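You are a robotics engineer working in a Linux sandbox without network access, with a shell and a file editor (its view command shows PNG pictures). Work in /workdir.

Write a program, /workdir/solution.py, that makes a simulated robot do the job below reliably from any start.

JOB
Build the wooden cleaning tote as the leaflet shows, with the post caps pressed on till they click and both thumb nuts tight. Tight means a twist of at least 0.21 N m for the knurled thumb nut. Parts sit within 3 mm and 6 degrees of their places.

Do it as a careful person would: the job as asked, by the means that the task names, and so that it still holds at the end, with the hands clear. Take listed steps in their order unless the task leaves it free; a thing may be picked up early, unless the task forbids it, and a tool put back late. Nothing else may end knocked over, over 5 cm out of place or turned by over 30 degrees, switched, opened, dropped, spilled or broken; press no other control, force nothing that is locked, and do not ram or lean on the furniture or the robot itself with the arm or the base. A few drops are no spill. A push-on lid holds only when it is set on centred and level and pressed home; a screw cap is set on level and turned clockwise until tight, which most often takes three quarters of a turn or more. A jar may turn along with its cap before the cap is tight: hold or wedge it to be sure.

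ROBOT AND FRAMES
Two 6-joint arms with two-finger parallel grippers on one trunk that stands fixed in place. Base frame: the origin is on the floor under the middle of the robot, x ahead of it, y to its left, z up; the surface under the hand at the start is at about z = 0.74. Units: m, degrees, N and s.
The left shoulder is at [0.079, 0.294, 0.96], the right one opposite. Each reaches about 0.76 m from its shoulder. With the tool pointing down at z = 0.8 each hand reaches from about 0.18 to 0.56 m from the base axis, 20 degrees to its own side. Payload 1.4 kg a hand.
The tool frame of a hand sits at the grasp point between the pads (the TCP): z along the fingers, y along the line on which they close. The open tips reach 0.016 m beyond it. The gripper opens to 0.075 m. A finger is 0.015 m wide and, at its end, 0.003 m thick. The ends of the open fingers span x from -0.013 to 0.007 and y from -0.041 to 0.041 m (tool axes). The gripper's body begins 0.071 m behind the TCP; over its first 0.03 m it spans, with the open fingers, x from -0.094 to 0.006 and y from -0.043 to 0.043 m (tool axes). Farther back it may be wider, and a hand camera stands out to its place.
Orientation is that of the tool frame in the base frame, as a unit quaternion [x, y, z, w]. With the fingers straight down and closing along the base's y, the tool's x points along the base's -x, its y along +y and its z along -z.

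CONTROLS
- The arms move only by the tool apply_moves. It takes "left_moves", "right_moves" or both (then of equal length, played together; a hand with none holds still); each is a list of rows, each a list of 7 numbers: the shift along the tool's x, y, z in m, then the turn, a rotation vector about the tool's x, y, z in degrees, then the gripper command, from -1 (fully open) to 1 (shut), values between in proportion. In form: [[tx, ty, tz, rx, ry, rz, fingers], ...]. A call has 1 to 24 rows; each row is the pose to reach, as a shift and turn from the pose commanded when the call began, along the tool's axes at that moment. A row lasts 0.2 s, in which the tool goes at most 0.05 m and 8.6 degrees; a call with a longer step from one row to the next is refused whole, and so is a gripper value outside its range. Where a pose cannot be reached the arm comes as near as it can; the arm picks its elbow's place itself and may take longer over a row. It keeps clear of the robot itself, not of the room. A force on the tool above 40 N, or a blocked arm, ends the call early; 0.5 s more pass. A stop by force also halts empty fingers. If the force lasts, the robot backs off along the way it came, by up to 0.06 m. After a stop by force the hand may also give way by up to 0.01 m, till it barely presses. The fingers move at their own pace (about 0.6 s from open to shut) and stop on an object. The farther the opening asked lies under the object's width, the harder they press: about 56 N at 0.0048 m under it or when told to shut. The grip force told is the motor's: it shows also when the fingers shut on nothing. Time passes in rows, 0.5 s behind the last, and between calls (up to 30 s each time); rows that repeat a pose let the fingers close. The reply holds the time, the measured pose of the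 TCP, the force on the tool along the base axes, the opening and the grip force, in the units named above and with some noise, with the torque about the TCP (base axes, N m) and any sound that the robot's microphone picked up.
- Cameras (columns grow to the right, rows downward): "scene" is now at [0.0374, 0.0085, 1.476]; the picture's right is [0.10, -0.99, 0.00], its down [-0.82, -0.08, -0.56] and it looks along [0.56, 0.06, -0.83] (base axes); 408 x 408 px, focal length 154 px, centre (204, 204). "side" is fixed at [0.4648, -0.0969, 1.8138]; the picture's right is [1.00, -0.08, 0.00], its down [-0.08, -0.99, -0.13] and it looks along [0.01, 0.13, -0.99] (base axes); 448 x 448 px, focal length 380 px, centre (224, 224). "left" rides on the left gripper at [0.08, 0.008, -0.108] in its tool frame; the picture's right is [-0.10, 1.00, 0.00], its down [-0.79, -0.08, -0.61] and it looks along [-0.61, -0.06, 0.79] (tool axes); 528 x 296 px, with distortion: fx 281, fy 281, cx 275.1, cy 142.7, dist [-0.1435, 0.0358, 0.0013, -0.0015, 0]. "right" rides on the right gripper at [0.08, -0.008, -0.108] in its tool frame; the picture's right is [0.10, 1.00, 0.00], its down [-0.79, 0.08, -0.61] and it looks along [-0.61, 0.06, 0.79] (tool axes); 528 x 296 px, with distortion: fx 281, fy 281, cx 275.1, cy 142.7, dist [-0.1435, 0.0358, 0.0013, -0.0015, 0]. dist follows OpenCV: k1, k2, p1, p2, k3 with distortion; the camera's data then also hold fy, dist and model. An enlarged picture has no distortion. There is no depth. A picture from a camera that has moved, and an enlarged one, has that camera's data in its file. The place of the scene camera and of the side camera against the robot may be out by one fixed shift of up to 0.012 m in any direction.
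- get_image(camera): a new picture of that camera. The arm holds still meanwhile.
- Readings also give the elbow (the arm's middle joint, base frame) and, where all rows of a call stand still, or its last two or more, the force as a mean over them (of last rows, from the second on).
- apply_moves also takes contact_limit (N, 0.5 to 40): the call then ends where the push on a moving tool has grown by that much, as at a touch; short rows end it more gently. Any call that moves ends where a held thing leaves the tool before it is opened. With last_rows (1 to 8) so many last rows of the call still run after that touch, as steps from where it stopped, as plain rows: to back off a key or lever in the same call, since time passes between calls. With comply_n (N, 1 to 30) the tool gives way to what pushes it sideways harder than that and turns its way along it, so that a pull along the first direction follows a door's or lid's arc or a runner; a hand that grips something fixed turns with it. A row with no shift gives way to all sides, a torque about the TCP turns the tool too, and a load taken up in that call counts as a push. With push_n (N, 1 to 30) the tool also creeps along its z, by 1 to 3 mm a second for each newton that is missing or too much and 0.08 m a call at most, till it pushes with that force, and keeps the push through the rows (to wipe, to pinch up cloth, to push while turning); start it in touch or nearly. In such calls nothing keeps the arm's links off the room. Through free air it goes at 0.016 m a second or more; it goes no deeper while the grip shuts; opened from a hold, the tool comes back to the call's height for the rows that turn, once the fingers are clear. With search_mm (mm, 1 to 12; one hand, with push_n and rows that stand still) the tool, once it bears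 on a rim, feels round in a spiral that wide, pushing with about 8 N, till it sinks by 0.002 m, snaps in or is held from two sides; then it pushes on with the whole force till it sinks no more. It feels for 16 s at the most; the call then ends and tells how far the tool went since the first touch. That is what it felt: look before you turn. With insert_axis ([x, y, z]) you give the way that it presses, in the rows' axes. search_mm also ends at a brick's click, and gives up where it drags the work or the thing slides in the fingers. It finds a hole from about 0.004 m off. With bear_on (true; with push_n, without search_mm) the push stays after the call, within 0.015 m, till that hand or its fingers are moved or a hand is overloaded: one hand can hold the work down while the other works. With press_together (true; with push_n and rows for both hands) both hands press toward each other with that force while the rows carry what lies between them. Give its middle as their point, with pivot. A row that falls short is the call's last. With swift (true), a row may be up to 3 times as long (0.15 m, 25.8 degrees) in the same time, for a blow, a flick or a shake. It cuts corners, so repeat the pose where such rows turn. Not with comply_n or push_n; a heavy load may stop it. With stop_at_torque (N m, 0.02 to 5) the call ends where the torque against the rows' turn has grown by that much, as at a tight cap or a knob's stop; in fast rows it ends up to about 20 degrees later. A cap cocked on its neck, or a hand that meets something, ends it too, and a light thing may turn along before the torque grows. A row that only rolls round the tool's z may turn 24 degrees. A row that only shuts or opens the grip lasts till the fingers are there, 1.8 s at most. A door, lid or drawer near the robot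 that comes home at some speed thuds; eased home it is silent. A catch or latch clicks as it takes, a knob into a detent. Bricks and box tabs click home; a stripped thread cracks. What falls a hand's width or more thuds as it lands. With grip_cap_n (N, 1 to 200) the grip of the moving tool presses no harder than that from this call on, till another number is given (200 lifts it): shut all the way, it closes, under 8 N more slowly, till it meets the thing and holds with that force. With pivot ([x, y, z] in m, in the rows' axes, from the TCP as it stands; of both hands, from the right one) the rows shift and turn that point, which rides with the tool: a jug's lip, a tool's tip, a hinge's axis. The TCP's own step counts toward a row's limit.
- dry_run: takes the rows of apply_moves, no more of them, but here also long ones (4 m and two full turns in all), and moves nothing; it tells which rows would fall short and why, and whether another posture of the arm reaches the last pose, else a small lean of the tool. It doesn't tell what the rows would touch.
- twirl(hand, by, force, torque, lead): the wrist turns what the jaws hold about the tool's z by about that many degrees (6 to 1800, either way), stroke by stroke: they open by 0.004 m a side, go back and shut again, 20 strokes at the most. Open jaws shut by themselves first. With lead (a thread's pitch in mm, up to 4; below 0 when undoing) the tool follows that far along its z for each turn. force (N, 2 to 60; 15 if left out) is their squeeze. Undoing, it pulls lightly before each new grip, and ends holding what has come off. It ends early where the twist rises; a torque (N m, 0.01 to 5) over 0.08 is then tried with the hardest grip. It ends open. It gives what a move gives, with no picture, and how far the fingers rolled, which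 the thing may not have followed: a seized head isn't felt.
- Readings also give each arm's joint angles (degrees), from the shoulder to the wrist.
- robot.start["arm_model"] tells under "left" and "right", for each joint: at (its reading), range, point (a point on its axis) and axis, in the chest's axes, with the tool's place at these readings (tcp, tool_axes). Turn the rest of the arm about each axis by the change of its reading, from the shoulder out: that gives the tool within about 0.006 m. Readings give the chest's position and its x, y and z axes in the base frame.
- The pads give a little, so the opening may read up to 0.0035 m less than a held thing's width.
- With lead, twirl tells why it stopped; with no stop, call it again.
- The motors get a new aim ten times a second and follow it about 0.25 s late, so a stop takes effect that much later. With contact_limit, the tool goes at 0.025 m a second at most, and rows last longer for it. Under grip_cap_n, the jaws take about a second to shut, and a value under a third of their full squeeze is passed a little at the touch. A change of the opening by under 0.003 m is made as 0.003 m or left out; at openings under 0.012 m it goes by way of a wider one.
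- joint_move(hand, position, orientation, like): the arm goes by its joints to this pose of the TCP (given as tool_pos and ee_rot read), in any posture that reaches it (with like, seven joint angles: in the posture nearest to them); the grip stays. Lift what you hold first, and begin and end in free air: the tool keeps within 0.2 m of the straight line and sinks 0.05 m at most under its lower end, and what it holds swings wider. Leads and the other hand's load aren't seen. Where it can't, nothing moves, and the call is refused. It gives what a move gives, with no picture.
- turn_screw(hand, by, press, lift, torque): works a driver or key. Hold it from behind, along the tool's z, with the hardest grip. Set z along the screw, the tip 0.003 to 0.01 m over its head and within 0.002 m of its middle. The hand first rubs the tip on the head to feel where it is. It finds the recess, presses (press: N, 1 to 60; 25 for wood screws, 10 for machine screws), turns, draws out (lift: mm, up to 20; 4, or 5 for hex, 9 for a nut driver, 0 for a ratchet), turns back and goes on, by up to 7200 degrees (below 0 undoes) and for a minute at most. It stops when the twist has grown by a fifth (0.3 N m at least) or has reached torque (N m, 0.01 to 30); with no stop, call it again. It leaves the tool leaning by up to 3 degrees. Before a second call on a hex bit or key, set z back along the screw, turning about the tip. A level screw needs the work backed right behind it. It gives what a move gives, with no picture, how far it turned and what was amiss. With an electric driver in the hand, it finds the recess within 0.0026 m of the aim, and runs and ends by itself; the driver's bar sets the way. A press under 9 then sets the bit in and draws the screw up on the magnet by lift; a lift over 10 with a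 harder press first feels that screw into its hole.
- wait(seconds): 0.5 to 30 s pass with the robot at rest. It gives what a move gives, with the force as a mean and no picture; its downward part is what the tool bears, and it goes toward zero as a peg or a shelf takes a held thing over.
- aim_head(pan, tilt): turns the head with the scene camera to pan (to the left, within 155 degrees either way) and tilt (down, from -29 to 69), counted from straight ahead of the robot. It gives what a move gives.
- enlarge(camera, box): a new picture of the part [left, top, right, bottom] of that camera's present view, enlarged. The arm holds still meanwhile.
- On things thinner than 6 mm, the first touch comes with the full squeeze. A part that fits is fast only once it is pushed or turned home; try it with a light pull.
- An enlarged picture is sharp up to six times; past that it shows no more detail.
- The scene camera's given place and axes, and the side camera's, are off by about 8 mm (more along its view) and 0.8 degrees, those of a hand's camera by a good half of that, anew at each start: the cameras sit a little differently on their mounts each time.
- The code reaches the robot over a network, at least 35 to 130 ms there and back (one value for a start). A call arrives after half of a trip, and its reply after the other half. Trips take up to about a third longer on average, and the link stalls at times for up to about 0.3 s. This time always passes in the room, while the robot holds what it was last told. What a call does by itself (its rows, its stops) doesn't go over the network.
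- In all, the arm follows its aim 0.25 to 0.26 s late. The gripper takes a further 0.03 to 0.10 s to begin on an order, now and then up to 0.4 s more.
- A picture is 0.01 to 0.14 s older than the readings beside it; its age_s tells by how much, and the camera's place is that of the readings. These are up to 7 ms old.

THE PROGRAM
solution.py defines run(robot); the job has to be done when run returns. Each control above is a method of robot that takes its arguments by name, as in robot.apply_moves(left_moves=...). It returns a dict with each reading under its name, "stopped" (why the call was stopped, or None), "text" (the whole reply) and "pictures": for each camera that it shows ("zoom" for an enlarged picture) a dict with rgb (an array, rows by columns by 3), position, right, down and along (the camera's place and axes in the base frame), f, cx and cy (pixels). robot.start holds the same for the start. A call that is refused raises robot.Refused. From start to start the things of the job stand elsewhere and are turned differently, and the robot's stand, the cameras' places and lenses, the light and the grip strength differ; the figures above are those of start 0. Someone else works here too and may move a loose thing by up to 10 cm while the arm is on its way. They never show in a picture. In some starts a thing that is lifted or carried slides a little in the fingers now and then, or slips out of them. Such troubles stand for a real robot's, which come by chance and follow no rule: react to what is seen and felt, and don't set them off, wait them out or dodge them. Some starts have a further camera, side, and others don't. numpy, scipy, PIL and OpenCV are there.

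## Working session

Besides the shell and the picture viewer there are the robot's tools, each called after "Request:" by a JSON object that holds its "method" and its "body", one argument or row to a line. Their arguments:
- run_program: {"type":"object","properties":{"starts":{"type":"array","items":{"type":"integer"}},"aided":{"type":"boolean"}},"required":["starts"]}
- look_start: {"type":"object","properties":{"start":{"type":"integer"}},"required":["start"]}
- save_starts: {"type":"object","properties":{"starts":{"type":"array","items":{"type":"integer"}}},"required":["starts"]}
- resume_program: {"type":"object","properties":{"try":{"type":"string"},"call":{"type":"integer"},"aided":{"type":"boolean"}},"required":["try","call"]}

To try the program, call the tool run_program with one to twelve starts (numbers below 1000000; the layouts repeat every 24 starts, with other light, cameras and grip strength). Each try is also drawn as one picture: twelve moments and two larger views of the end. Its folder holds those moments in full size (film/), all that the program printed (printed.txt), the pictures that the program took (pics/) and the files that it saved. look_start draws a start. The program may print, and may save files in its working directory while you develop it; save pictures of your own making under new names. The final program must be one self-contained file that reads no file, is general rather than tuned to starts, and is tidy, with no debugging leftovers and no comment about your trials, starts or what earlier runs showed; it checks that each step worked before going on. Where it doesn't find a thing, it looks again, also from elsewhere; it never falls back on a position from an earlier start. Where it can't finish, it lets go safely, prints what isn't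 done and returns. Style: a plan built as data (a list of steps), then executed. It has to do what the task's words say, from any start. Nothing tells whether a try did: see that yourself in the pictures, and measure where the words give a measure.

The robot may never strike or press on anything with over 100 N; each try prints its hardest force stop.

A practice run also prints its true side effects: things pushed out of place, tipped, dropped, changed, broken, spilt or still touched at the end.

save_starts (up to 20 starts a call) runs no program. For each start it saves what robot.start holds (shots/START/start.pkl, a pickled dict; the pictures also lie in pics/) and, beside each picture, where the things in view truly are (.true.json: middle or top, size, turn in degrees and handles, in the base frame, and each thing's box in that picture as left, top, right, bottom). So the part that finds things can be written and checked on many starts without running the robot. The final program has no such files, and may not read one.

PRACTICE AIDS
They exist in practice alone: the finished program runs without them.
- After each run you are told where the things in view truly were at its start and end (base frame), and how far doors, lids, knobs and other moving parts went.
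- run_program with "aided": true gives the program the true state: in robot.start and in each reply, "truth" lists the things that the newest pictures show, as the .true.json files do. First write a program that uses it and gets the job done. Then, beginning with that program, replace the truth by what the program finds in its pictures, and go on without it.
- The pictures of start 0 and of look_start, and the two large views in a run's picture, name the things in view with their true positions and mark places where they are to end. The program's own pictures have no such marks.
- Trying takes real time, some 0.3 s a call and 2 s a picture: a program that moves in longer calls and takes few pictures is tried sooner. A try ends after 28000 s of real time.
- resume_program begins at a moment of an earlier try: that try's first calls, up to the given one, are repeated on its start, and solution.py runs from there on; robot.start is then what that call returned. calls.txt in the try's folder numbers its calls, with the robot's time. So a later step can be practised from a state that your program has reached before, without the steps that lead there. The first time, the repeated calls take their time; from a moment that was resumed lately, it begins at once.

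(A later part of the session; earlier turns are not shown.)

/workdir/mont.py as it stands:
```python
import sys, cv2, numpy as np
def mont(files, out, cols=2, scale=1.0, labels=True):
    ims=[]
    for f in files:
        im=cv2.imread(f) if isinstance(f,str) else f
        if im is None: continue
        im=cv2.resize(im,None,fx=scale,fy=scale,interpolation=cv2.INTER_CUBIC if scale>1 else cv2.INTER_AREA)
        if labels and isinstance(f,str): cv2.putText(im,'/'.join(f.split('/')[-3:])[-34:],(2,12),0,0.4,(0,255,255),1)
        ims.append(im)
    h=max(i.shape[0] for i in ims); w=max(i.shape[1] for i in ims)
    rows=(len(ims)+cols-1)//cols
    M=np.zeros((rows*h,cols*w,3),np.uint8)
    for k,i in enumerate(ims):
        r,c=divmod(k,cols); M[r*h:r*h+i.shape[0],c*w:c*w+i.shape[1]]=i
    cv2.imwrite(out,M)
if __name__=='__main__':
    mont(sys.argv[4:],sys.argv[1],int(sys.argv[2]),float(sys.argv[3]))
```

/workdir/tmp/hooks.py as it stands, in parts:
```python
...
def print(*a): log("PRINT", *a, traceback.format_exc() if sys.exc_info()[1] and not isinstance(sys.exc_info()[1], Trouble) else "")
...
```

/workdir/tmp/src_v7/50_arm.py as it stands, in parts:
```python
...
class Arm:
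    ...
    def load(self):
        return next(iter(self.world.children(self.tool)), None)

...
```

View /workdir/tmp/m.png

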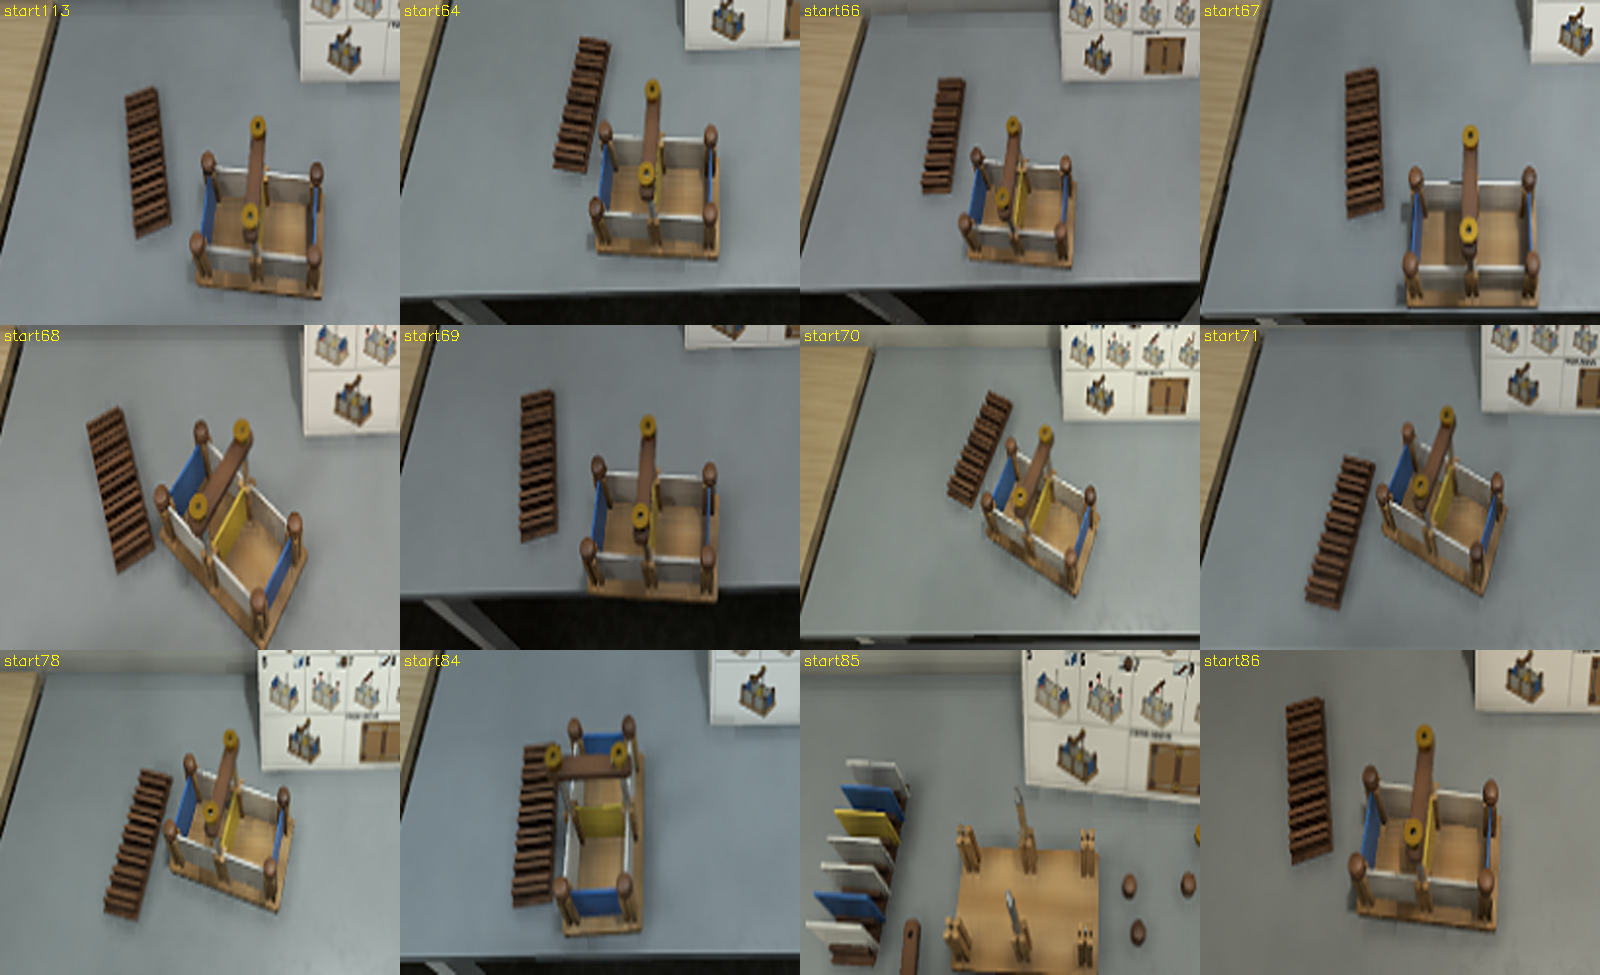

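```bash
cd /workdir; for s in 67 69; do python3 - $s <<'E'
import sys,glob,json,numpy as np
s=sys.argv[1]
fs=sorted(glob.glob(f'/workdir/runs/031_start{s}/pics/*.json'),key=lambda f:int(f.split('/')[-1].split('_')[0]))
out=[]
for f in fs[-95:]:
    d=json.load(open(f)); out.append(f.split('/')[-1][:-5]+('*' if d['position'][2]>1.3 else '')+':%d'%(d['position'][2]*1000))
print(s,' '.join(out))
E
done
```

```text
67 712_zoom:968 726_right:914 727_zoom:914 731_zoom:864 733_zoom:911 735_right:986 736_zoom:986 739_zoom:970 755_right:913 756_zoom:914 762_zoom:865 764_zoom:907 766_zoom:911 772_zoom:899 778_left:896 779_zoom:896 786_zoom:842 788_zoom:889 790_left:965 791_zoom:965 796_zoom:946 808_right:912 809_zoom:912 818_zoom:867 820_zoom:913 824_right:1002 825_zoom:1002 831_zoom:981 849_left:892 850_zoom:892 855_zoom:839 857_zoom:886 860_left:1059 861_zoom:1059 867_zoom:1041 878_zoom:1055 880_zoom:1100 883_right:887 884_zoom:887 888_zoom:844 890_zoom:890 892_right:1069 893_zoom:1069 899_zoom:1043 911_left:1072 912_zoom:1072 924_zoom:1037 931_zoom:1038 938_zoom:1036 948_zoom:1036 956_zoom:1034 964_zoom:1034 973_zoom:1036 982_zoom:1034 990_zoom:1034 998_zoom:1032 1006_zoom:1032 1016_zoom:1030 1020_zoom*:1468 1021_zoom*:1468 1022_zoom*:1468 1023_zoom*:1468 1024_zoom*:1468 1025_zoom*:1468 1026_zoom*:1468 1027_zoom*:1468 1030_left:1055 1031_zoom:1055 1049_right:890 1050_zoom:890 1054_zoom:844 1056_zoom:886 1059_right:1065 1060_zoom:1065 1065_zoom:1044 1076_right:1091 1077_zoom:1091 1088_zoom:1060 1098_zoom:1062 1108_zoom:1065 1117_zoom:1062 1125_zoom:1062 1135_zoom:1061 1145_zoom:1060 1154_zoom:1061 1175_left:922 1185_left:876 1187_left:877 1189_left:876 1191_left:878 1193_left:878 1195_left:879 1197_left:879 1199_left:880 1203_left:927
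69 844_zoom*:1468 846_right:918 847_zoom:919 852_zoom:869 854_zoom:913 856_zoom:919 862_zoom:911 867_left:898 868_zoom:898 874_zoom:849 876_zoom:891 878_left:1063 879_zoom:1063 882_zoom:1039 899_left:1062 900_zoom:1062 911_zoom:1039 913_zoom:1072 917_zoom*:1468 918_zoom*:1468 919_zoom*:1468 920_zoom*:1468 921_zoom*:1468 922_zoom*:1468 923_zoom*:1468 924_zoom*:1468 927_left:1064 928_zoom:1064 939_zoom:1039 947_zoom:1035 954_zoom:1036 963_zoom:1034 965_zoom:1075 969_zoom*:1468 970_zoom*:1468 971_zoom*:1468 972_zoom*:1468 973_zoom*:1468 974_zoom*:1468 975_zoom*:1468 976_zoom*:1468 979_left:1061 980_zoom:1061 991_zoom:1036 1000_zoom:1033 1009_zoom:1033 1016_zoom:1032 1024_zoom:1030 1030_zoom:1031 1038_zoom:1031 1046_zoom:1028 1050_zoom*:1468 1051_zoom*:1468 1052_zoom*:1468 1053_zoom*:1468 1054_zoom*:1468 1055_zoom*:1468 1056_zoom*:1468 1057_zoom*:1468 1060_left:1059 1061_zoom:1059 1078_right:866 1079_zoom:866 1086_zoom:813 1088_zoom:855 1090_zoom:860 1097_zoom:854 1099_right:899 1100_zoom:899 1110_zoom:844 1112_zoom:891 1115_right:1062 1116_zoom:1062 1122_zoom:1041 1136_left:1080 1137_zoom:1080 1149_zoom:1055 1159_zoom:1057 1168_zoom:1056 1177_zoom:1054 1186_zoom:1055 1196_zoom:1054 1205_zoom:1053 1214_zoom:1053 1224_zoom:1050 1241_left:926 1247_left:877 1249_left:876 1251_left:876 1253_left:876 1255_left:877 1257_left:876 1259_left:876 1261_left:876 1265_left:920
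```

```bash
cd /workdir; P=runs/031_start67/pics; python3 mont.py tmp/m.png 4 0.75 $(for n in 899 912 924 931 938 948 956 964 973 982 990 998 1006 1016 1031 1088; do echo $P/${n}_zoom.png; done); P=runs/031_start69/pics; python3 mont.py tmp/m2.png 4 0.75 $(for n in 882 900 911 913 928 939 947 954 963 965 980 991 1000 1009 1016 1024 1030 1038 1046 1061; do echo $P/${n}_zoom.png; done)
```

```text
(no output)
```

View /workdir/tmp/m.png

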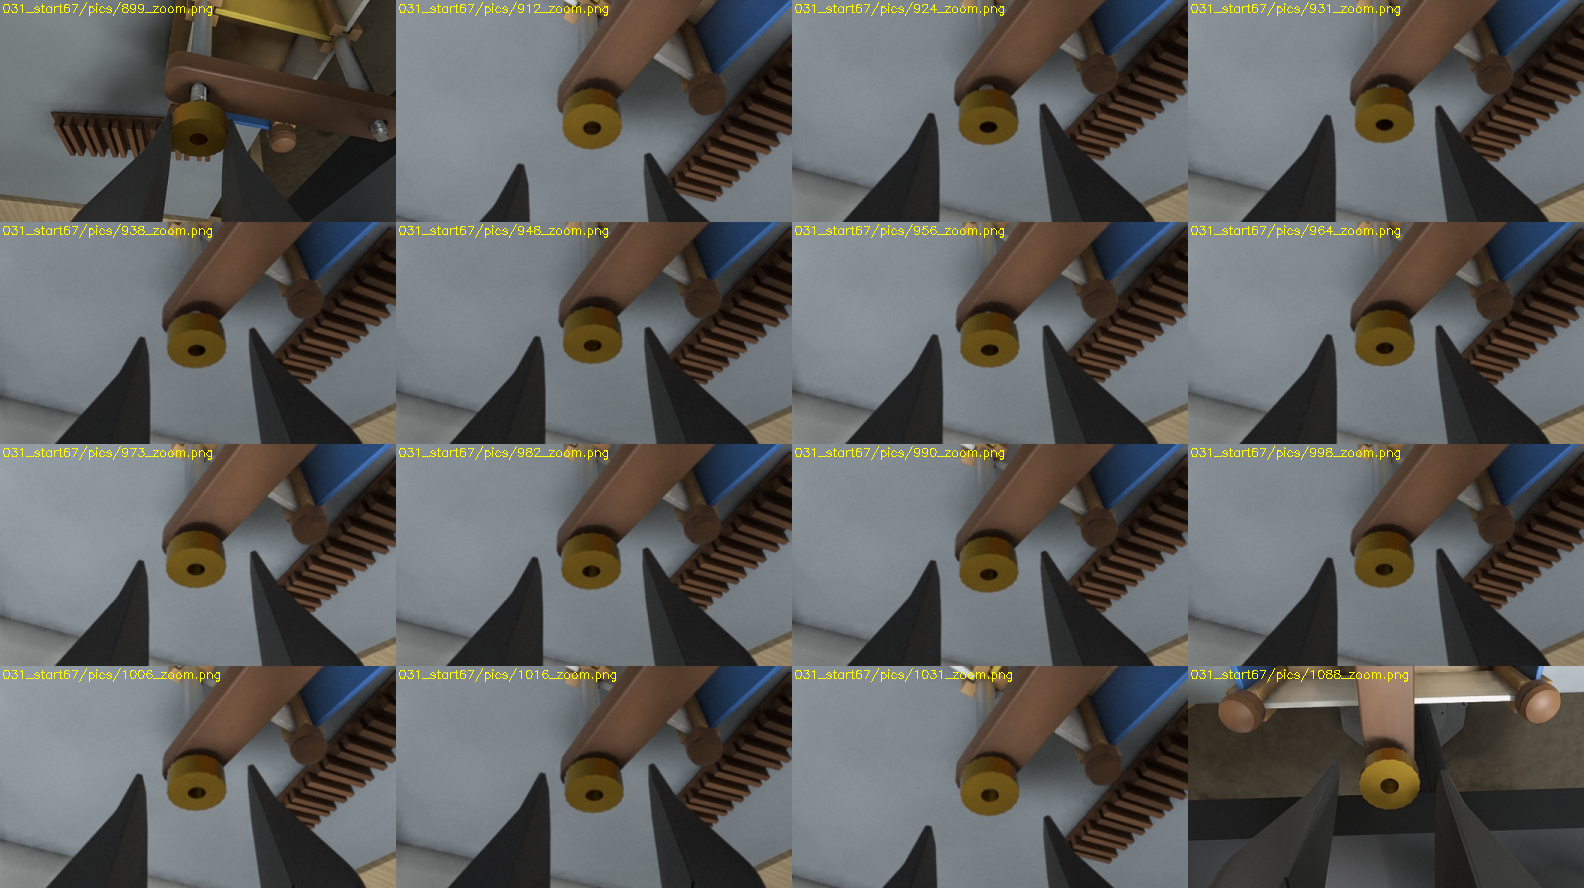

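View /workdir/tmp/m2.png

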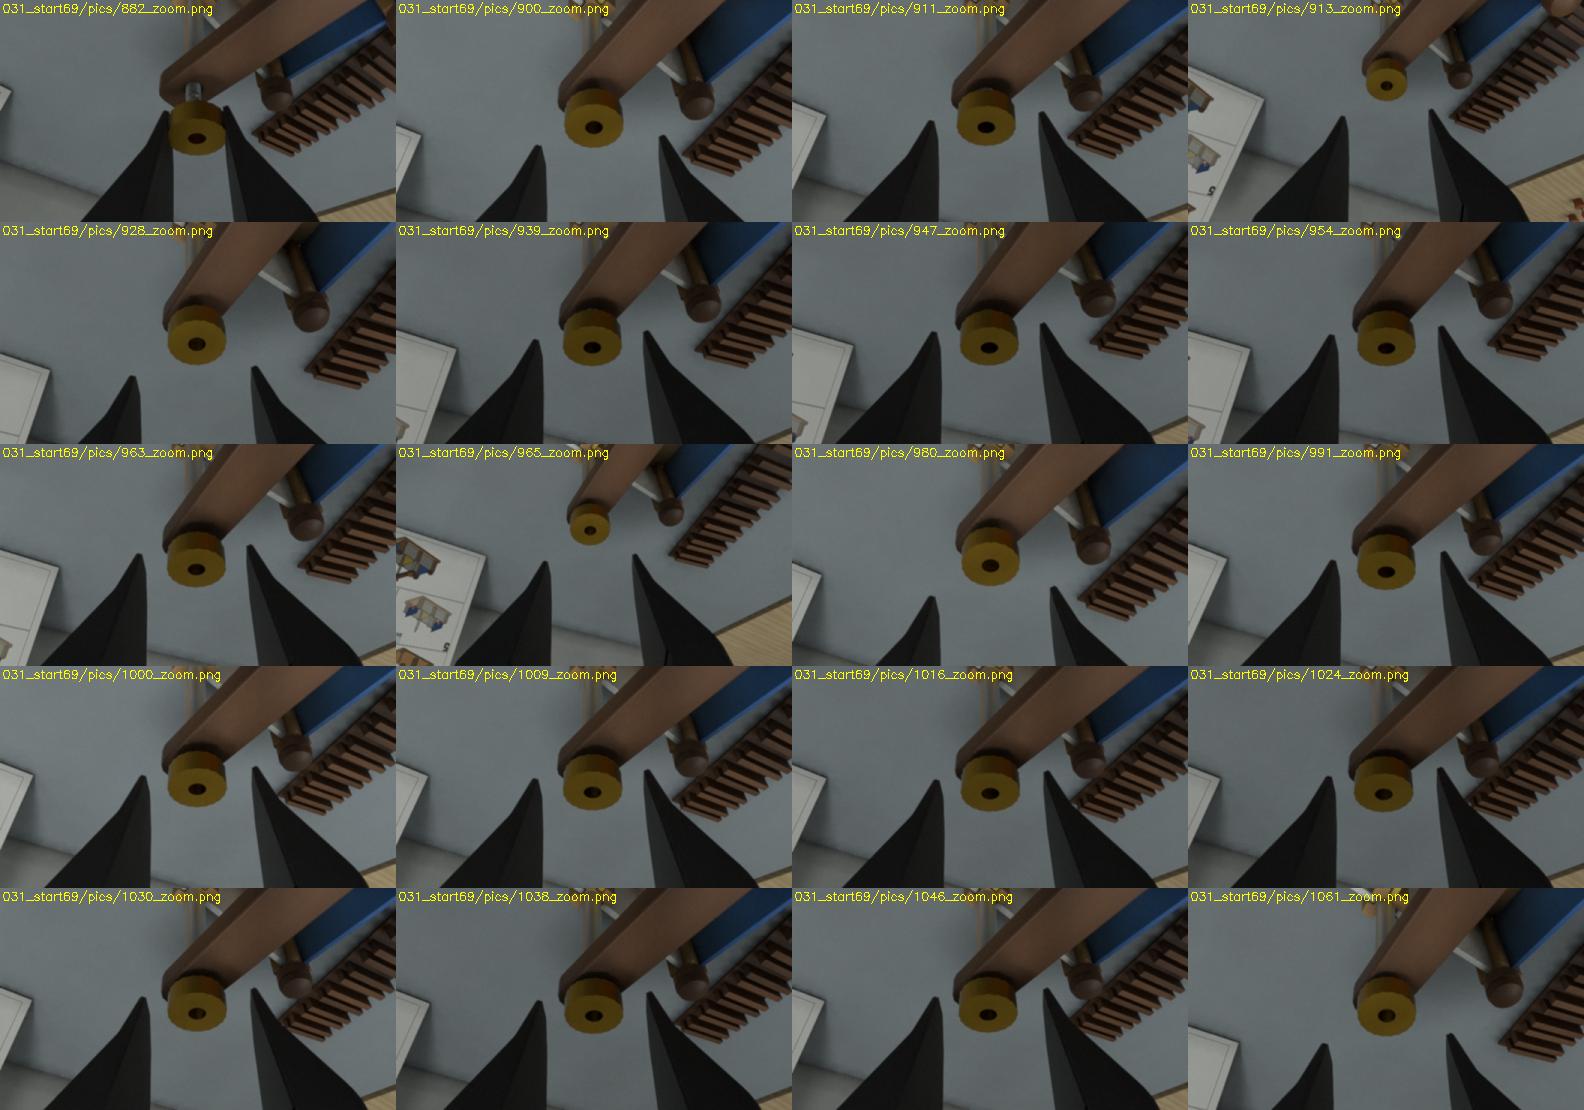

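```bash
cd /workdir; cat src/30_vision.py
```

```text
# ------------------------------------------------------------------ vision

HUES = {"wood": (0.72, 0.06), "brown": (0.56, -0.04), "yellow": (1.2, 0.35),
        "blue": (-0.85, 0.05), "white": (0.08, 0.02)}
RANDOM = np.random.default_rng(0)


def orthonormal(rot):
    u, _, v = np.linalg.svd(rot)
    return u @ v


def camera_pose(data):
    return pose(data["position"], orthonormal(np.array([data["right"], data["down"], data["along"]]).T))


def sample(image, u):
    u = u.astype(np.float32)
    return cv2.remap(image, u[..., 0], u[..., 1], cv2.INTER_LINEAR, borderMode=cv2.BORDER_REPLICATE)


class Picture:
    """One picture with its lens, the camera's frame and a mask of what the hand covers."""

    def __init__(self, data, camera):
        self.camera, self.f, self.dist = camera, data["f"], data.get("dist")
        self.centre = np.array([data["cx"], data["cy"]]) - 0.5
        self.rgb = cv2.GaussianBlur(data["rgb"].astype(np.float32), (0, 0), 0.7)
        self.size = np.array(self.rgb.shape[1::-1])
        self.covered = np.zeros(self.rgb.shape[:2], np.uint8)
        light = self.rgb.mean(2) + 25
        self.slopes = [cv2.Sobel(self.rgb, -1, dx, 1 - dx) / (8 * light[..., None]) for dx in (1, 0)]
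        self.faint = max(0.035, 4 * np.median(norm(self.slopes[0][::3, ::3])))
        self.maps = {}

    def project(self, points):
        x, y = np.moveaxis(points[..., :2] / np.maximum(points[..., 2:], 1e-3), -1, 0)
        if self.dist is not None:
            k1, k2, p1, p2, _ = self.dist
            r = np.minimum(x * x + y * y, 2.5)
            g = 1 + k1 * r + k2 * r * r
            x, y = x * g + 2 * p1 * x * y + p2 * (r + 2 * x * x), y * g + p1 * (r + 2 * y * y) + 2 * p2 * x * y
        return np.stack([x, y], -1) * self.f + self.centre

    def rays(self, u):
        xy = (u - self.centre) / self.f
        if self.dist is not None:
            xy = cv2.undistortPoints(xy[:, None], np.eye(3), np.array(self.dist))[:, 0]
        return np.c_[xy, np.ones(len(xy))]

    def shows(self, points, screens=(), grown=0.4 * MM):
        """Which points are in the picture and behind neither the hand nor one of the (shape, pose) screens."""
        u = self.project(points)
        ok = (points[:, 2] > 0.02) & (u > 2).all(1) & (u < self.size - 3).all(1)
        ok[ok] = self.covered[tuple(u[ok].round().astype(int).T[::-1])] == 0
        rays = points / norm(points)[:, None]
        for shape, where in screens:
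            middle, radius = shape.ball()
            near = ok & (norm(np.cross(rays, apply(where, middle))) < radius + grown)
            if near.any():
                back = inverse(where)
                ok[near] = ~shape.hides(apply(back, points[near]), back[:3, 3], grown)
        return ok

    def cover(self, points):
        hull = cv2.convexHull(self.project(points).round().astype(np.int32))
        cv2.fillConvexPoly(self.covered, hull, 1)
        cv2.polylines(self.covered, [hull], True, 1, round(self.f / 90))

    def hues(self):
        """Two colour values for each pixel that are zero on the grey table."""
        if "hues" not in self.maps:
            r, g, b = np.moveaxis(np.log(cv2.GaussianBlur(self.rgb, (0, 0), 1) + 6), 2, 0)
            hues = np.dstack([r - b, g - (r + b) / 2])
            if self.camera.cast is None:
                some = hues[::4, ::4][(self.rgb[::4, ::4].mean(2) > 50) & (self.covered[::4, ::4] == 0)]
                self.camera.cast = np.median(some[np.abs(some[:, 0] + 0.05) < 0.4], 0)
            self.maps["hues"] = hues - self.camera.cast
        return self.maps["hues"]

    def painted(self, colours):
        """A mask of the pixels that have about one of the colours."""
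        near = [norm((self.hues() - HUES[c]) * (1, 3)) < (0.1 if c == "white" else 0.38) for c in colours]
        light = self.rgb.mean(2) / np.median(self.rgb)
        lit = [mask & (light > (1.25 if c == "white" else 0.3)) for c, mask in zip(colours, near)]
        return cv2.erode(np.uint8(np.any(lit, 0) & (self.covered == 0)), np.ones((3, 3)))

    def edge_map(self, level):
        """Edge strength in eight directions, pooled over cells of 2 ** level pixels."""
        if 0 not in self.maps:
            gx, gy = self.slopes
            xx, yy, xy = (gx * gx).sum(2), (gy * gy).sum(2), (gx * gy).sum(2)
            angle = np.arctan2(2 * xy, xx - yy) / 2
            strength = (xx + yy) / (xx + yy + self.faint ** 2)
            self.maps[0] = np.array([np.where(self.covered, 0.2, strength * np.maximum(
                np.cos(2 * angle - k * np.pi / 4), 0) ** 2) * 255 for k in range(8)], np.uint8)
        if level not in self.maps:
            cell = 2 ** level
            self.maps[level] = np.array([cv2.GaussianBlur(cv2.dilate(m, np.ones((cell + 1,) * 2))[::cell, ::cell],
                                                          (0, 0), 0.7) for m in self.maps[0]])
        return self.maps[level]

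    def nearest_edges(self, u, normals, reach):
        """For each point the way to the best edge along its normal, and that edge's strength."""
        steps = np.arange(-np.ceil(2.5 * reach) - 1, np.ceil(2.5 * reach) + 1.1, 0.5)
        lines = u[:, None] + steps[:, None] * normals[:, None]
        along = normals[:, None, ::-1] * (1.2, -1.2)
        profile = sum(sample(self.rgb, lines + k * along) for k in (-1, 0, 1)) / 3
        slope = norm(profile[:, 2:] - profile[:, :-2])
        a, b, c = slope[:, :-2], slope[:, 1:-1], slope[:, 2:]
        peak = (b > a) & (b >= c)
        offset = steps[2:-2] + 0.25 * peak * (a - c) / np.minimum(a - 2 * b + c, -1e-9)
        contrast = peak * b / (profile[:, 2:-2].mean(2) + 25)
        strength = contrast ** 2 / (contrast ** 2 + self.faint ** 2)
        best = np.arange(len(u)), (strength * np.exp(-0.5 * (offset / reach) ** 2)).argmax(1)
        return offset[best], strength[best]


Match = namedtuple("Match", "T information score evidence")


class Fit:
    """Fits a shape to a picture, given its expected pose T in the camera and the covariance of that."""

    def __init__(self, picture, shape, T, cov, others=()):
        self.picture, self.shape, self.T, self.cov, self.others = picture, shape, T, cov, others
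        self.weight = np.linalg.inv(cov)

    def visible(self, T, most):
        eye = inverse(T)[:3, 3]
        points, tangents = self.shape.edges(eye)
        stride = max(1, int(len(points) / (4 * most)), int(2 * norm(eye) / self.picture.f / MM))
        points, tangents = points[::stride], tangents[::stride]
        ok = ~self.shape.hides(points, eye)
        ok[ok] = self.picture.shows(apply(T, points[ok]), self.others)
        keep = np.flatnonzero(ok)[::max(1, round(ok.sum() / most))]
        return points[keep], tangents[keep], ok.sum() * stride * MM * self.picture.f / norm(eye)

    def linearise(self, T, points, tangents):
        """Pixels, their normals, and how they move with a twist of the shape."""
        moves = [np.broadcast_to(e, points.shape) for e in np.eye(3)] + [np.cross(e, points) for e in np.eye(3)]
        u = self.picture.project(apply(T, points))
        change = (self.picture.project(apply(T, points + 1e-6 * np.array(moves + [tangents]))) - u) / 1e-6
        normals = change[6, :, ::-1] * (-1, 1) / (norm(change[6])[:, None] + 1e-9)
        return u, normals, np.moveaxis(change[:6], 0, -1)

    def search(self, count=600):
        """Likely twists from the expected pose, best first, found by annealed sampling."""
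        points, tangents, _ = self.visible(self.T, 160)
        if len(points) < 12:
            return [], 0
        u, normals, flow = self.linearise(self.T, points, tangents)
        bins = np.round(np.arctan2(normals[:, 1], normals[:, 0]) * 8 / np.pi).astype(int) % 8
        stiffness = np.einsum("nij,nik->jk", flow, flow) / len(u)
        top = int(np.clip(np.log2(np.sqrt(np.trace(stiffness @ self.cov)) / 2), 0, 4))
        twists, cov = np.zeros((1, 6)), self.cov * 1.5
        for level in (top, *range(top, -1, -1), 0):
            fresh = RANDOM.normal(size=(count, 6)) @ np.linalg.cholesky(cov).T
            twists = np.vstack([twists, twists[RANDOM.integers(len(twists), size=count)] + fresh])
            maps = self.picture.edge_map(level)
            cells = ((u + (twists @ flow.reshape(-1, 6).T).reshape(len(twists), -1, 2)) / 2 ** level + 0.5).astype(int)
            rows, columns = (np.clip(cells[..., k], 0, maps.shape[2 - k] - 1) for k in (1, 0))
            scores = maps[bins, rows, columns].mean(1) / 255 - 0.002 * ((twists @ self.weight) * twists).sum(1)
            apart = twists @ np.linalg.cholesky(stiffness + 1e-6 * np.eye(6)) / 2 ** level
            ranked, best = np.argsort(-scores)[:200], []
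            while len(ranked) and len(best) < 12:
                best.append(ranked[0])
                ranked = ranked[norm(apart[ranked] - apart[ranked[0]]) > 1.5]
            twists, cov = twists[best], np.linalg.inv(self.weight + stiffness / 4 ** level)
        return twists, scores[best[0]]

    def refine(self, twist, reaches=(2.5, 2, 1.5, 1.2, 1, 1)):
        """Draws the edges onto those of the picture; the seventh unknown is the shape's swell."""
        T, weight = self.T @ from_twist(twist), block_diag(self.weight, 1)
        for k, reach in enumerate(reaches):
            if k % 3 == 0:
                points, tangents, length = self.visible(T, 500)
                if len(points) < 12:
                    return None
            u, normals, flow = self.linearise(T, points, tangents)
            slope = np.einsum("ni,nij->nj", normals, flow)
            slope = np.c_[slope, slope[:, 1] * np.sign(points[:, 1]) * self.shape.swell]
            offset, strength = self.picture.nearest_edges(u, normals, reach)
            twist, step = np.r_[to_twist(inverse(self.T) @ T), 0], np.zeros(7)
            for _ in range(3):
                w = strength / (1 + ((offset - slope @ step) / (0.6 * reach)) ** 2) ** 2
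                w *= min(length / 3, 80) / len(w) / 0.4 ** 2
                H = slope.T @ (slope * w[:, None])
                step = np.linalg.solve(H + weight, slope.T @ (w * offset) - weight @ twist)
            T = T @ from_twist(step[:6])
        score = (strength * np.exp(-0.5 * ((offset - slope @ step) / 0.7) ** 2)).mean()
        return Match(T, H[:6, :6] - np.outer(H[6, :6], H[6, :6]) / (H[6, 6] + 1), score, (score - 0.3) * length)

    def best(self, twists=None):
        twists = self.search()[0] if twists is None else twists
        matches = [m for m in map(self.refine, twists[:3]) if m]
        return max(matches, key=lambda m: m.evidence - 2 * self.surprise(m), default=None)

    def surprise(self, match):
        twist = to_twist(inverse(self.T) @ match.T)
        return twist @ self.weight @ twist

    def plausible(self, match):
        """Whether a match is near enough, and has the more evidence the farther off it is."""
        return self.surprise(match) < 50 and match.evidence > 2 * norm(match.T[:3, 3] - self.T[:3, 3]) / MM

    def share(self):
        """How much of the side that faces the camera is in view."""
        eye = inverse(self.T)[:3, 3]
        points = self.shape.edges(eye)[0][::5]
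        return self.picture.shows(apply(self.T, points[~self.shape.hides(points, eye)]), self.others).mean()

    def room(self, T, but=None):
        """How far the shape's core is from the other shapes."""
        core = apply(T, self.shape.core)
        return min((other.distance(apply(inverse(U), core)).min(initial=1) for other, U in self.others
                    if other is not but), default=1)

    def colour(self, T, likely):
        """The name of the colour that the picture has within the shape; near misses go to the likely ones."""
        core = self.shape.core[self.picture.shows(apply(T, self.shape.core), self.others)]
        if not len(core):
            return None
        hue = np.median(sample(self.picture.hues(), self.picture.project(apply(T, core))[None])[0], 0)
        return min(HUES, key=lambda name: norm((hue - HUES[name]) * (1, 3)) - 0.25 * (name in likely))
```

```bash
cd /workdir; cat tmp/hooks.py | head -120; grep -h "nut.*z\|height" runs/030_start50/out.txt | tail -30 | cut -c1-200
```

```text
# ==== dev hooks
import sys, time, pickle, os, traceback, builtins
np.set_printoptions(precision=1, suppress=True, linewidth=220)
DEV = dict(n=0, t=0.0, truth=[], job=None, t0=time.time(), calls=0, keep=False, plan=None)
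def log(*a): builtins.print('[%4d %4.0f]' % (DEV['calls'], DEV['t']), *a, file=DEV['out'])
def print(*a): log("PRINT", *a, traceback.format_exc() if sys.exc_info()[1] and not isinstance(sys.exc_info()[1], Trouble) else "")
class Spy:
    def __init__(s, r): s.r = r; s.start = r.start; s.Refused = r.Refused
    def __getattr__(s, k):
        def f(**kw):
            rep = getattr(s.r, k)(**kw); DEV['calls'] += 1
            DEV['t'] = rep.get('t', DEV['t']); DEV['truth'] = rep.get('truth') or DEV['truth']
            extra = [l for l in rep['text'].split('\n') if k in ('apply_moves', 'twirl', 'wait') and l.strip() and not l.startswith(('left_', 'right_', 'chest', 'head', 't:', 'truth', 'stops so far', 'left joints allow', 'right joints allow'))]
            if rep.get('stopped') or extra: log('REPLY', k, rep.get('stopped'), extra)
            return rep
        return f
def truth_err(thing):
    if not DEV['truth'] or not thing.known(): return ''
    c = apply(thing.world(), thing.shape.ball()[0])
    ts = [t for t in DEV['truth'] if thing.kind in t['name']]
    if not ts: return ''
    t = min(ts, key=lambda t: norm(c - t['centre']))
    return 'err %s tilt %s' % ((c - t['centre']) * 1e3, t['tilt']) if norm(c - t['centre']) < .03 else 'err far'
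def overlay(pic, items, bad):
    im = np.ascontiguousarray((255 * (np.clip(pic.rgb[:, :, ::-1], 0, 255) / 255.) ** .75).astype(np.uint8))
    k = 1.5 if im.shape[1] < 600 else 1
    im = cv2.resize(im, None, fx=k, fy=k, interpolation=cv2.INTER_CUBIC)
    for fit, T in items:
        for u in ((pic.project(apply(T, fit.visible(T, 1200)[0])) + .5) * k).astype(int): im[u[1], u[0]] = (0, 0, 255) if bad else (0, 255, 0)
    return im
_best = Fit.best
def best(s, twists=None):
    m = _best(s, twists)
    if m is not None: DEV.setdefault('fits', []).append((s, m))
    return m
Fit.best = best
_update = Belief.update
def update(s, frame, camera, match): DEV['used'] = match; _update(s, frame, camera, match)
Belief.update = update
_observe = World.observe
def observe(s, pic, thing, whole=False, slacks=()):
    DEV['fits'] = []; before = inverse(pic.camera.world()) @ thing.world()
    r = _observe(s, pic, thing, whole, slacks); fits = DEV['fits']; DEV['n'] += 1
    if fits:
        k = [m is DEV['used'] for _, m in fits].index(True) if r else 0; f, m = fits[k]
        log('  see#%d' % DEV['n'], thing.kind, r, 's%.2f e%d su%.0f' % (m.score, m.evidence, f.surprise(m)), 'tier%d/%d' % (k, len(fits)), f.colour(m.T, ()), 'd', to_twist(inverse(before) @ m.T) / ([MM] * 3 + [DEG] * 3), truth_err(thing))
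        cv2.imwrite('o%04d.jpg' % DEV['n'], overlay(pic, [(f, m.T)], not r), [cv2.IMWRITE_JPEG_QUALITY, 80])
        if (DEV['keep'] or (thing.kind == 'panel' and isinstance(thing.parent, Tool))) and pic.camera is not s.head:
            pickle.dump(dict(kind=thing.kind, held=isinstance(thing.parent, Tool), seated=thing.parent is s.base, rgb=pic.raw, f=pic.f, c=pic.centre + .5, dist=pic.dist, covered=pic.covered, T=m.T, ok=r, prior=(f.T, f.cov), cast=pic.camera.cast,
                         kids=[(c.kind, c.seat) for c in s.children(thing)] if whole else [],
                         others=[(t.kind, inverse(pic.camera.world()) @ t.world()) for t in s.things if t.known() and t is not thing and t.kind in KINDS and not (whole and t.parent is thing)]), open('k%04d.pkl' % DEV['n'], 'wb'))
    else: log('  see', thing.kind, r)
    return r
World.observe = observe
_pic = Picture.__init__
def pic_init(s, data, camera): _pic(s, data, camera); s.raw = data['rgb']
Picture.__init__ = pic_init
def traced(cls, name, show=lambda s, a, r: ''):
    fn = getattr(cls, name)
    def w(s, *a, **k):
        t = time.process_time(); r = fn(s, *a, **k); log(' ' + name, show(s, a, r), '(%.1f)' % (time.process_time() - t)); return r
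    setattr(cls, name, w)
def where(arm):
    T = arm.tool.world(); return '%s p%s q%s' % (arm.side[0], (T[:3, 3] * 1e3).round(), (arm.tool.q / DEG).round())
traced(Arm, 'swing', lambda s, a, r: where(s))
_route = Space.route
def route(s, a, b, **k):
    r = _route(s, a, b, **k); q = np.linspace(r[:-1], r[1:], 31, axis=1).reshape(-1, 6); room = s.room(q)[0] * 1e3
    log('  route room %.0f mid %.0f %.0f' % (room[0], room[12:-12].min(), room[-1]), 'via', (r[1:3] / DEG).round().astype(int).ravel()); return r
Space.route = route
traced(Arm, 'grip', lambda s, a, r: '%.1f' % (s.gap() * 1e3))
traced(Arm, 'settle', lambda s, a, r: '%s %s' % (r, (s.miss(a[0], a[1]) * 1e3).ravel()))
traced(Planner, 'carry', lambda s, a, r: '%.1f %s' % (r.cost, r.arm and r.arm.side))
traced(Planner, 'ferry', lambda s, a, r: '%s %s %.1f %s %s' % (a[0].kind, a[0].world()[:2, 3] * 1e3, r[0].cost, r[0].arm and r[0].arm.side, r[0].arm and r[1][:2, 3] * 1e3))
traced(Planner, 'hindrance', lambda s, a, r: '%s by %s' % (a[0].kind, r[0] and r[0].kind))
traced(Planner, 'hemmed_in', lambda s, a, r: [(t.kind, (t.world()[:2, 3] * 1e3).round()) for t in r])
traced(Planner, 'best_haul', lambda s, a, r: '%s %.1f %s %s -> %s turn %.0f blockers %s' % (a[0].kind, r.cost, r.arm.side, r.path[0][:2, 3] * 1e3, r.path[-1][:2, 3] * 1e3, wrap(heading(r.path[-1]) - heading(r.path[0])) / DEG, [t.kind for t in r.blockers]))
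_over = World.turned_over
def turned_over(s, pic, part):
    DEV['fits'] = []; up = part.T[2, 2]; r = _over(s, pic, part)
    log('  OVER', part.kind, 'up %.0f' % up, r, ['s%.2f e%d' % (m.score, m.evidence) for _, m in DEV['fits']]); return r
World.turned_over = turned_over
traced(Insertion, 'lower', lambda s, a, r: '%s %s %.1f' % (s.seat.kind, r, s.height() * 1e3))
traced(Job, 'check_seat', lambda s, a, r: '%s %s %s' % (a[1].kind, (a[1].T[:3, 3] - a[1].seat[:3, 3]) * 1e3, truth_err(a[1])))
traced(Job, 'recover', lambda s, a, r: 'missing %s' % [t.kind for t in s.world.missing()])
traced(Job, 'survey', lambda s, a, r: 'missing %s' % [t.kind for t in s.world.missing()])
traced(World, 'find', lambda s, a, r: '%s up %.0f %s %s' % (a[1].kind, a[2].T[2, 2], r, a[1].world()[:3, 3] * 1e3 if r else ''))
traced(Tightening, 'sight', lambda s, a, r: 'h %.1f yaw %.1f %s' % (s.height() * 1e3, heading(s.world.base.world()) / DEG, s.world.base.world()[:2, 3] * 1e3))
traced(Tightening, 'prove', lambda s, a, r: '%s %s' % (r, tq(s.arm)))
traced(Tightening, 'turn_once', lambda s, a, r: '%s n%d' % (r, len(s.stroke)))
def tq(arm):
    F = np.array(arm.reply[arm.side + '_ft_force']); M = np.array(arm.reply[arm.side + '_torque'])
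    return 'Mz %.2f F %s lag %.1f q6 %.1f' % (M[2], F, to_twist(inverse(arm.read()) @ arm.command)[5] / DEG, arm.tool.q[5] / DEG)
import re
START = int((re.findall(r'start(\d+)', os.getcwd()) or [-1])[0])
_send = Arm.send
def send(s, commands, torque=None):
    r = _send(s, commands, torque)
    if torque: log('    turned', r, tq(s))
    ins = DEV.get('ins')
    if ins and ins.arm is s and s.load():
        e = apply(inverse(ins.fixture.world() @ ins.seat.T), apply(s.tool.world(), ins.points())) - apply(ins.turn, ins.feet)
        lag = (s.command[:3, 3] - s.read()[:3, 3]) * 1e3
        log('    .%d' % len(commands), (e[:1 + (abs(ins.feet[0, 0]) > .001)] * 1e3).ravel(), 'lag', lag, 'F', np.array(s.reply[s.side + '_ft_force']), 'M', np.array(s.reply[s.side + '_torque']) * 1e3)
    return r
Arm.send = send
_ins = Insertion.run
def ins_run(s):
    DEV['ins'] = s
    try: _ins(s)
    finally: DEV['ins'] = None
Insertion.run = ins_run
def seated_truth():
    log('TRUTH', [(t['name'][-4:], t['foot_top_z'], t['tilt']) for t in DEV['truth'] if t['foot_top_z'][0] > .747 or t['tilt'] > 3])
_attempt = attempt
def attempt(job, step, n):
    log('STEP', step.name, 'real %.0f cpu %.0f' % (time.time() - DEV['t0'], time.process_time()))
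    return _attempt(job, step, n)
```

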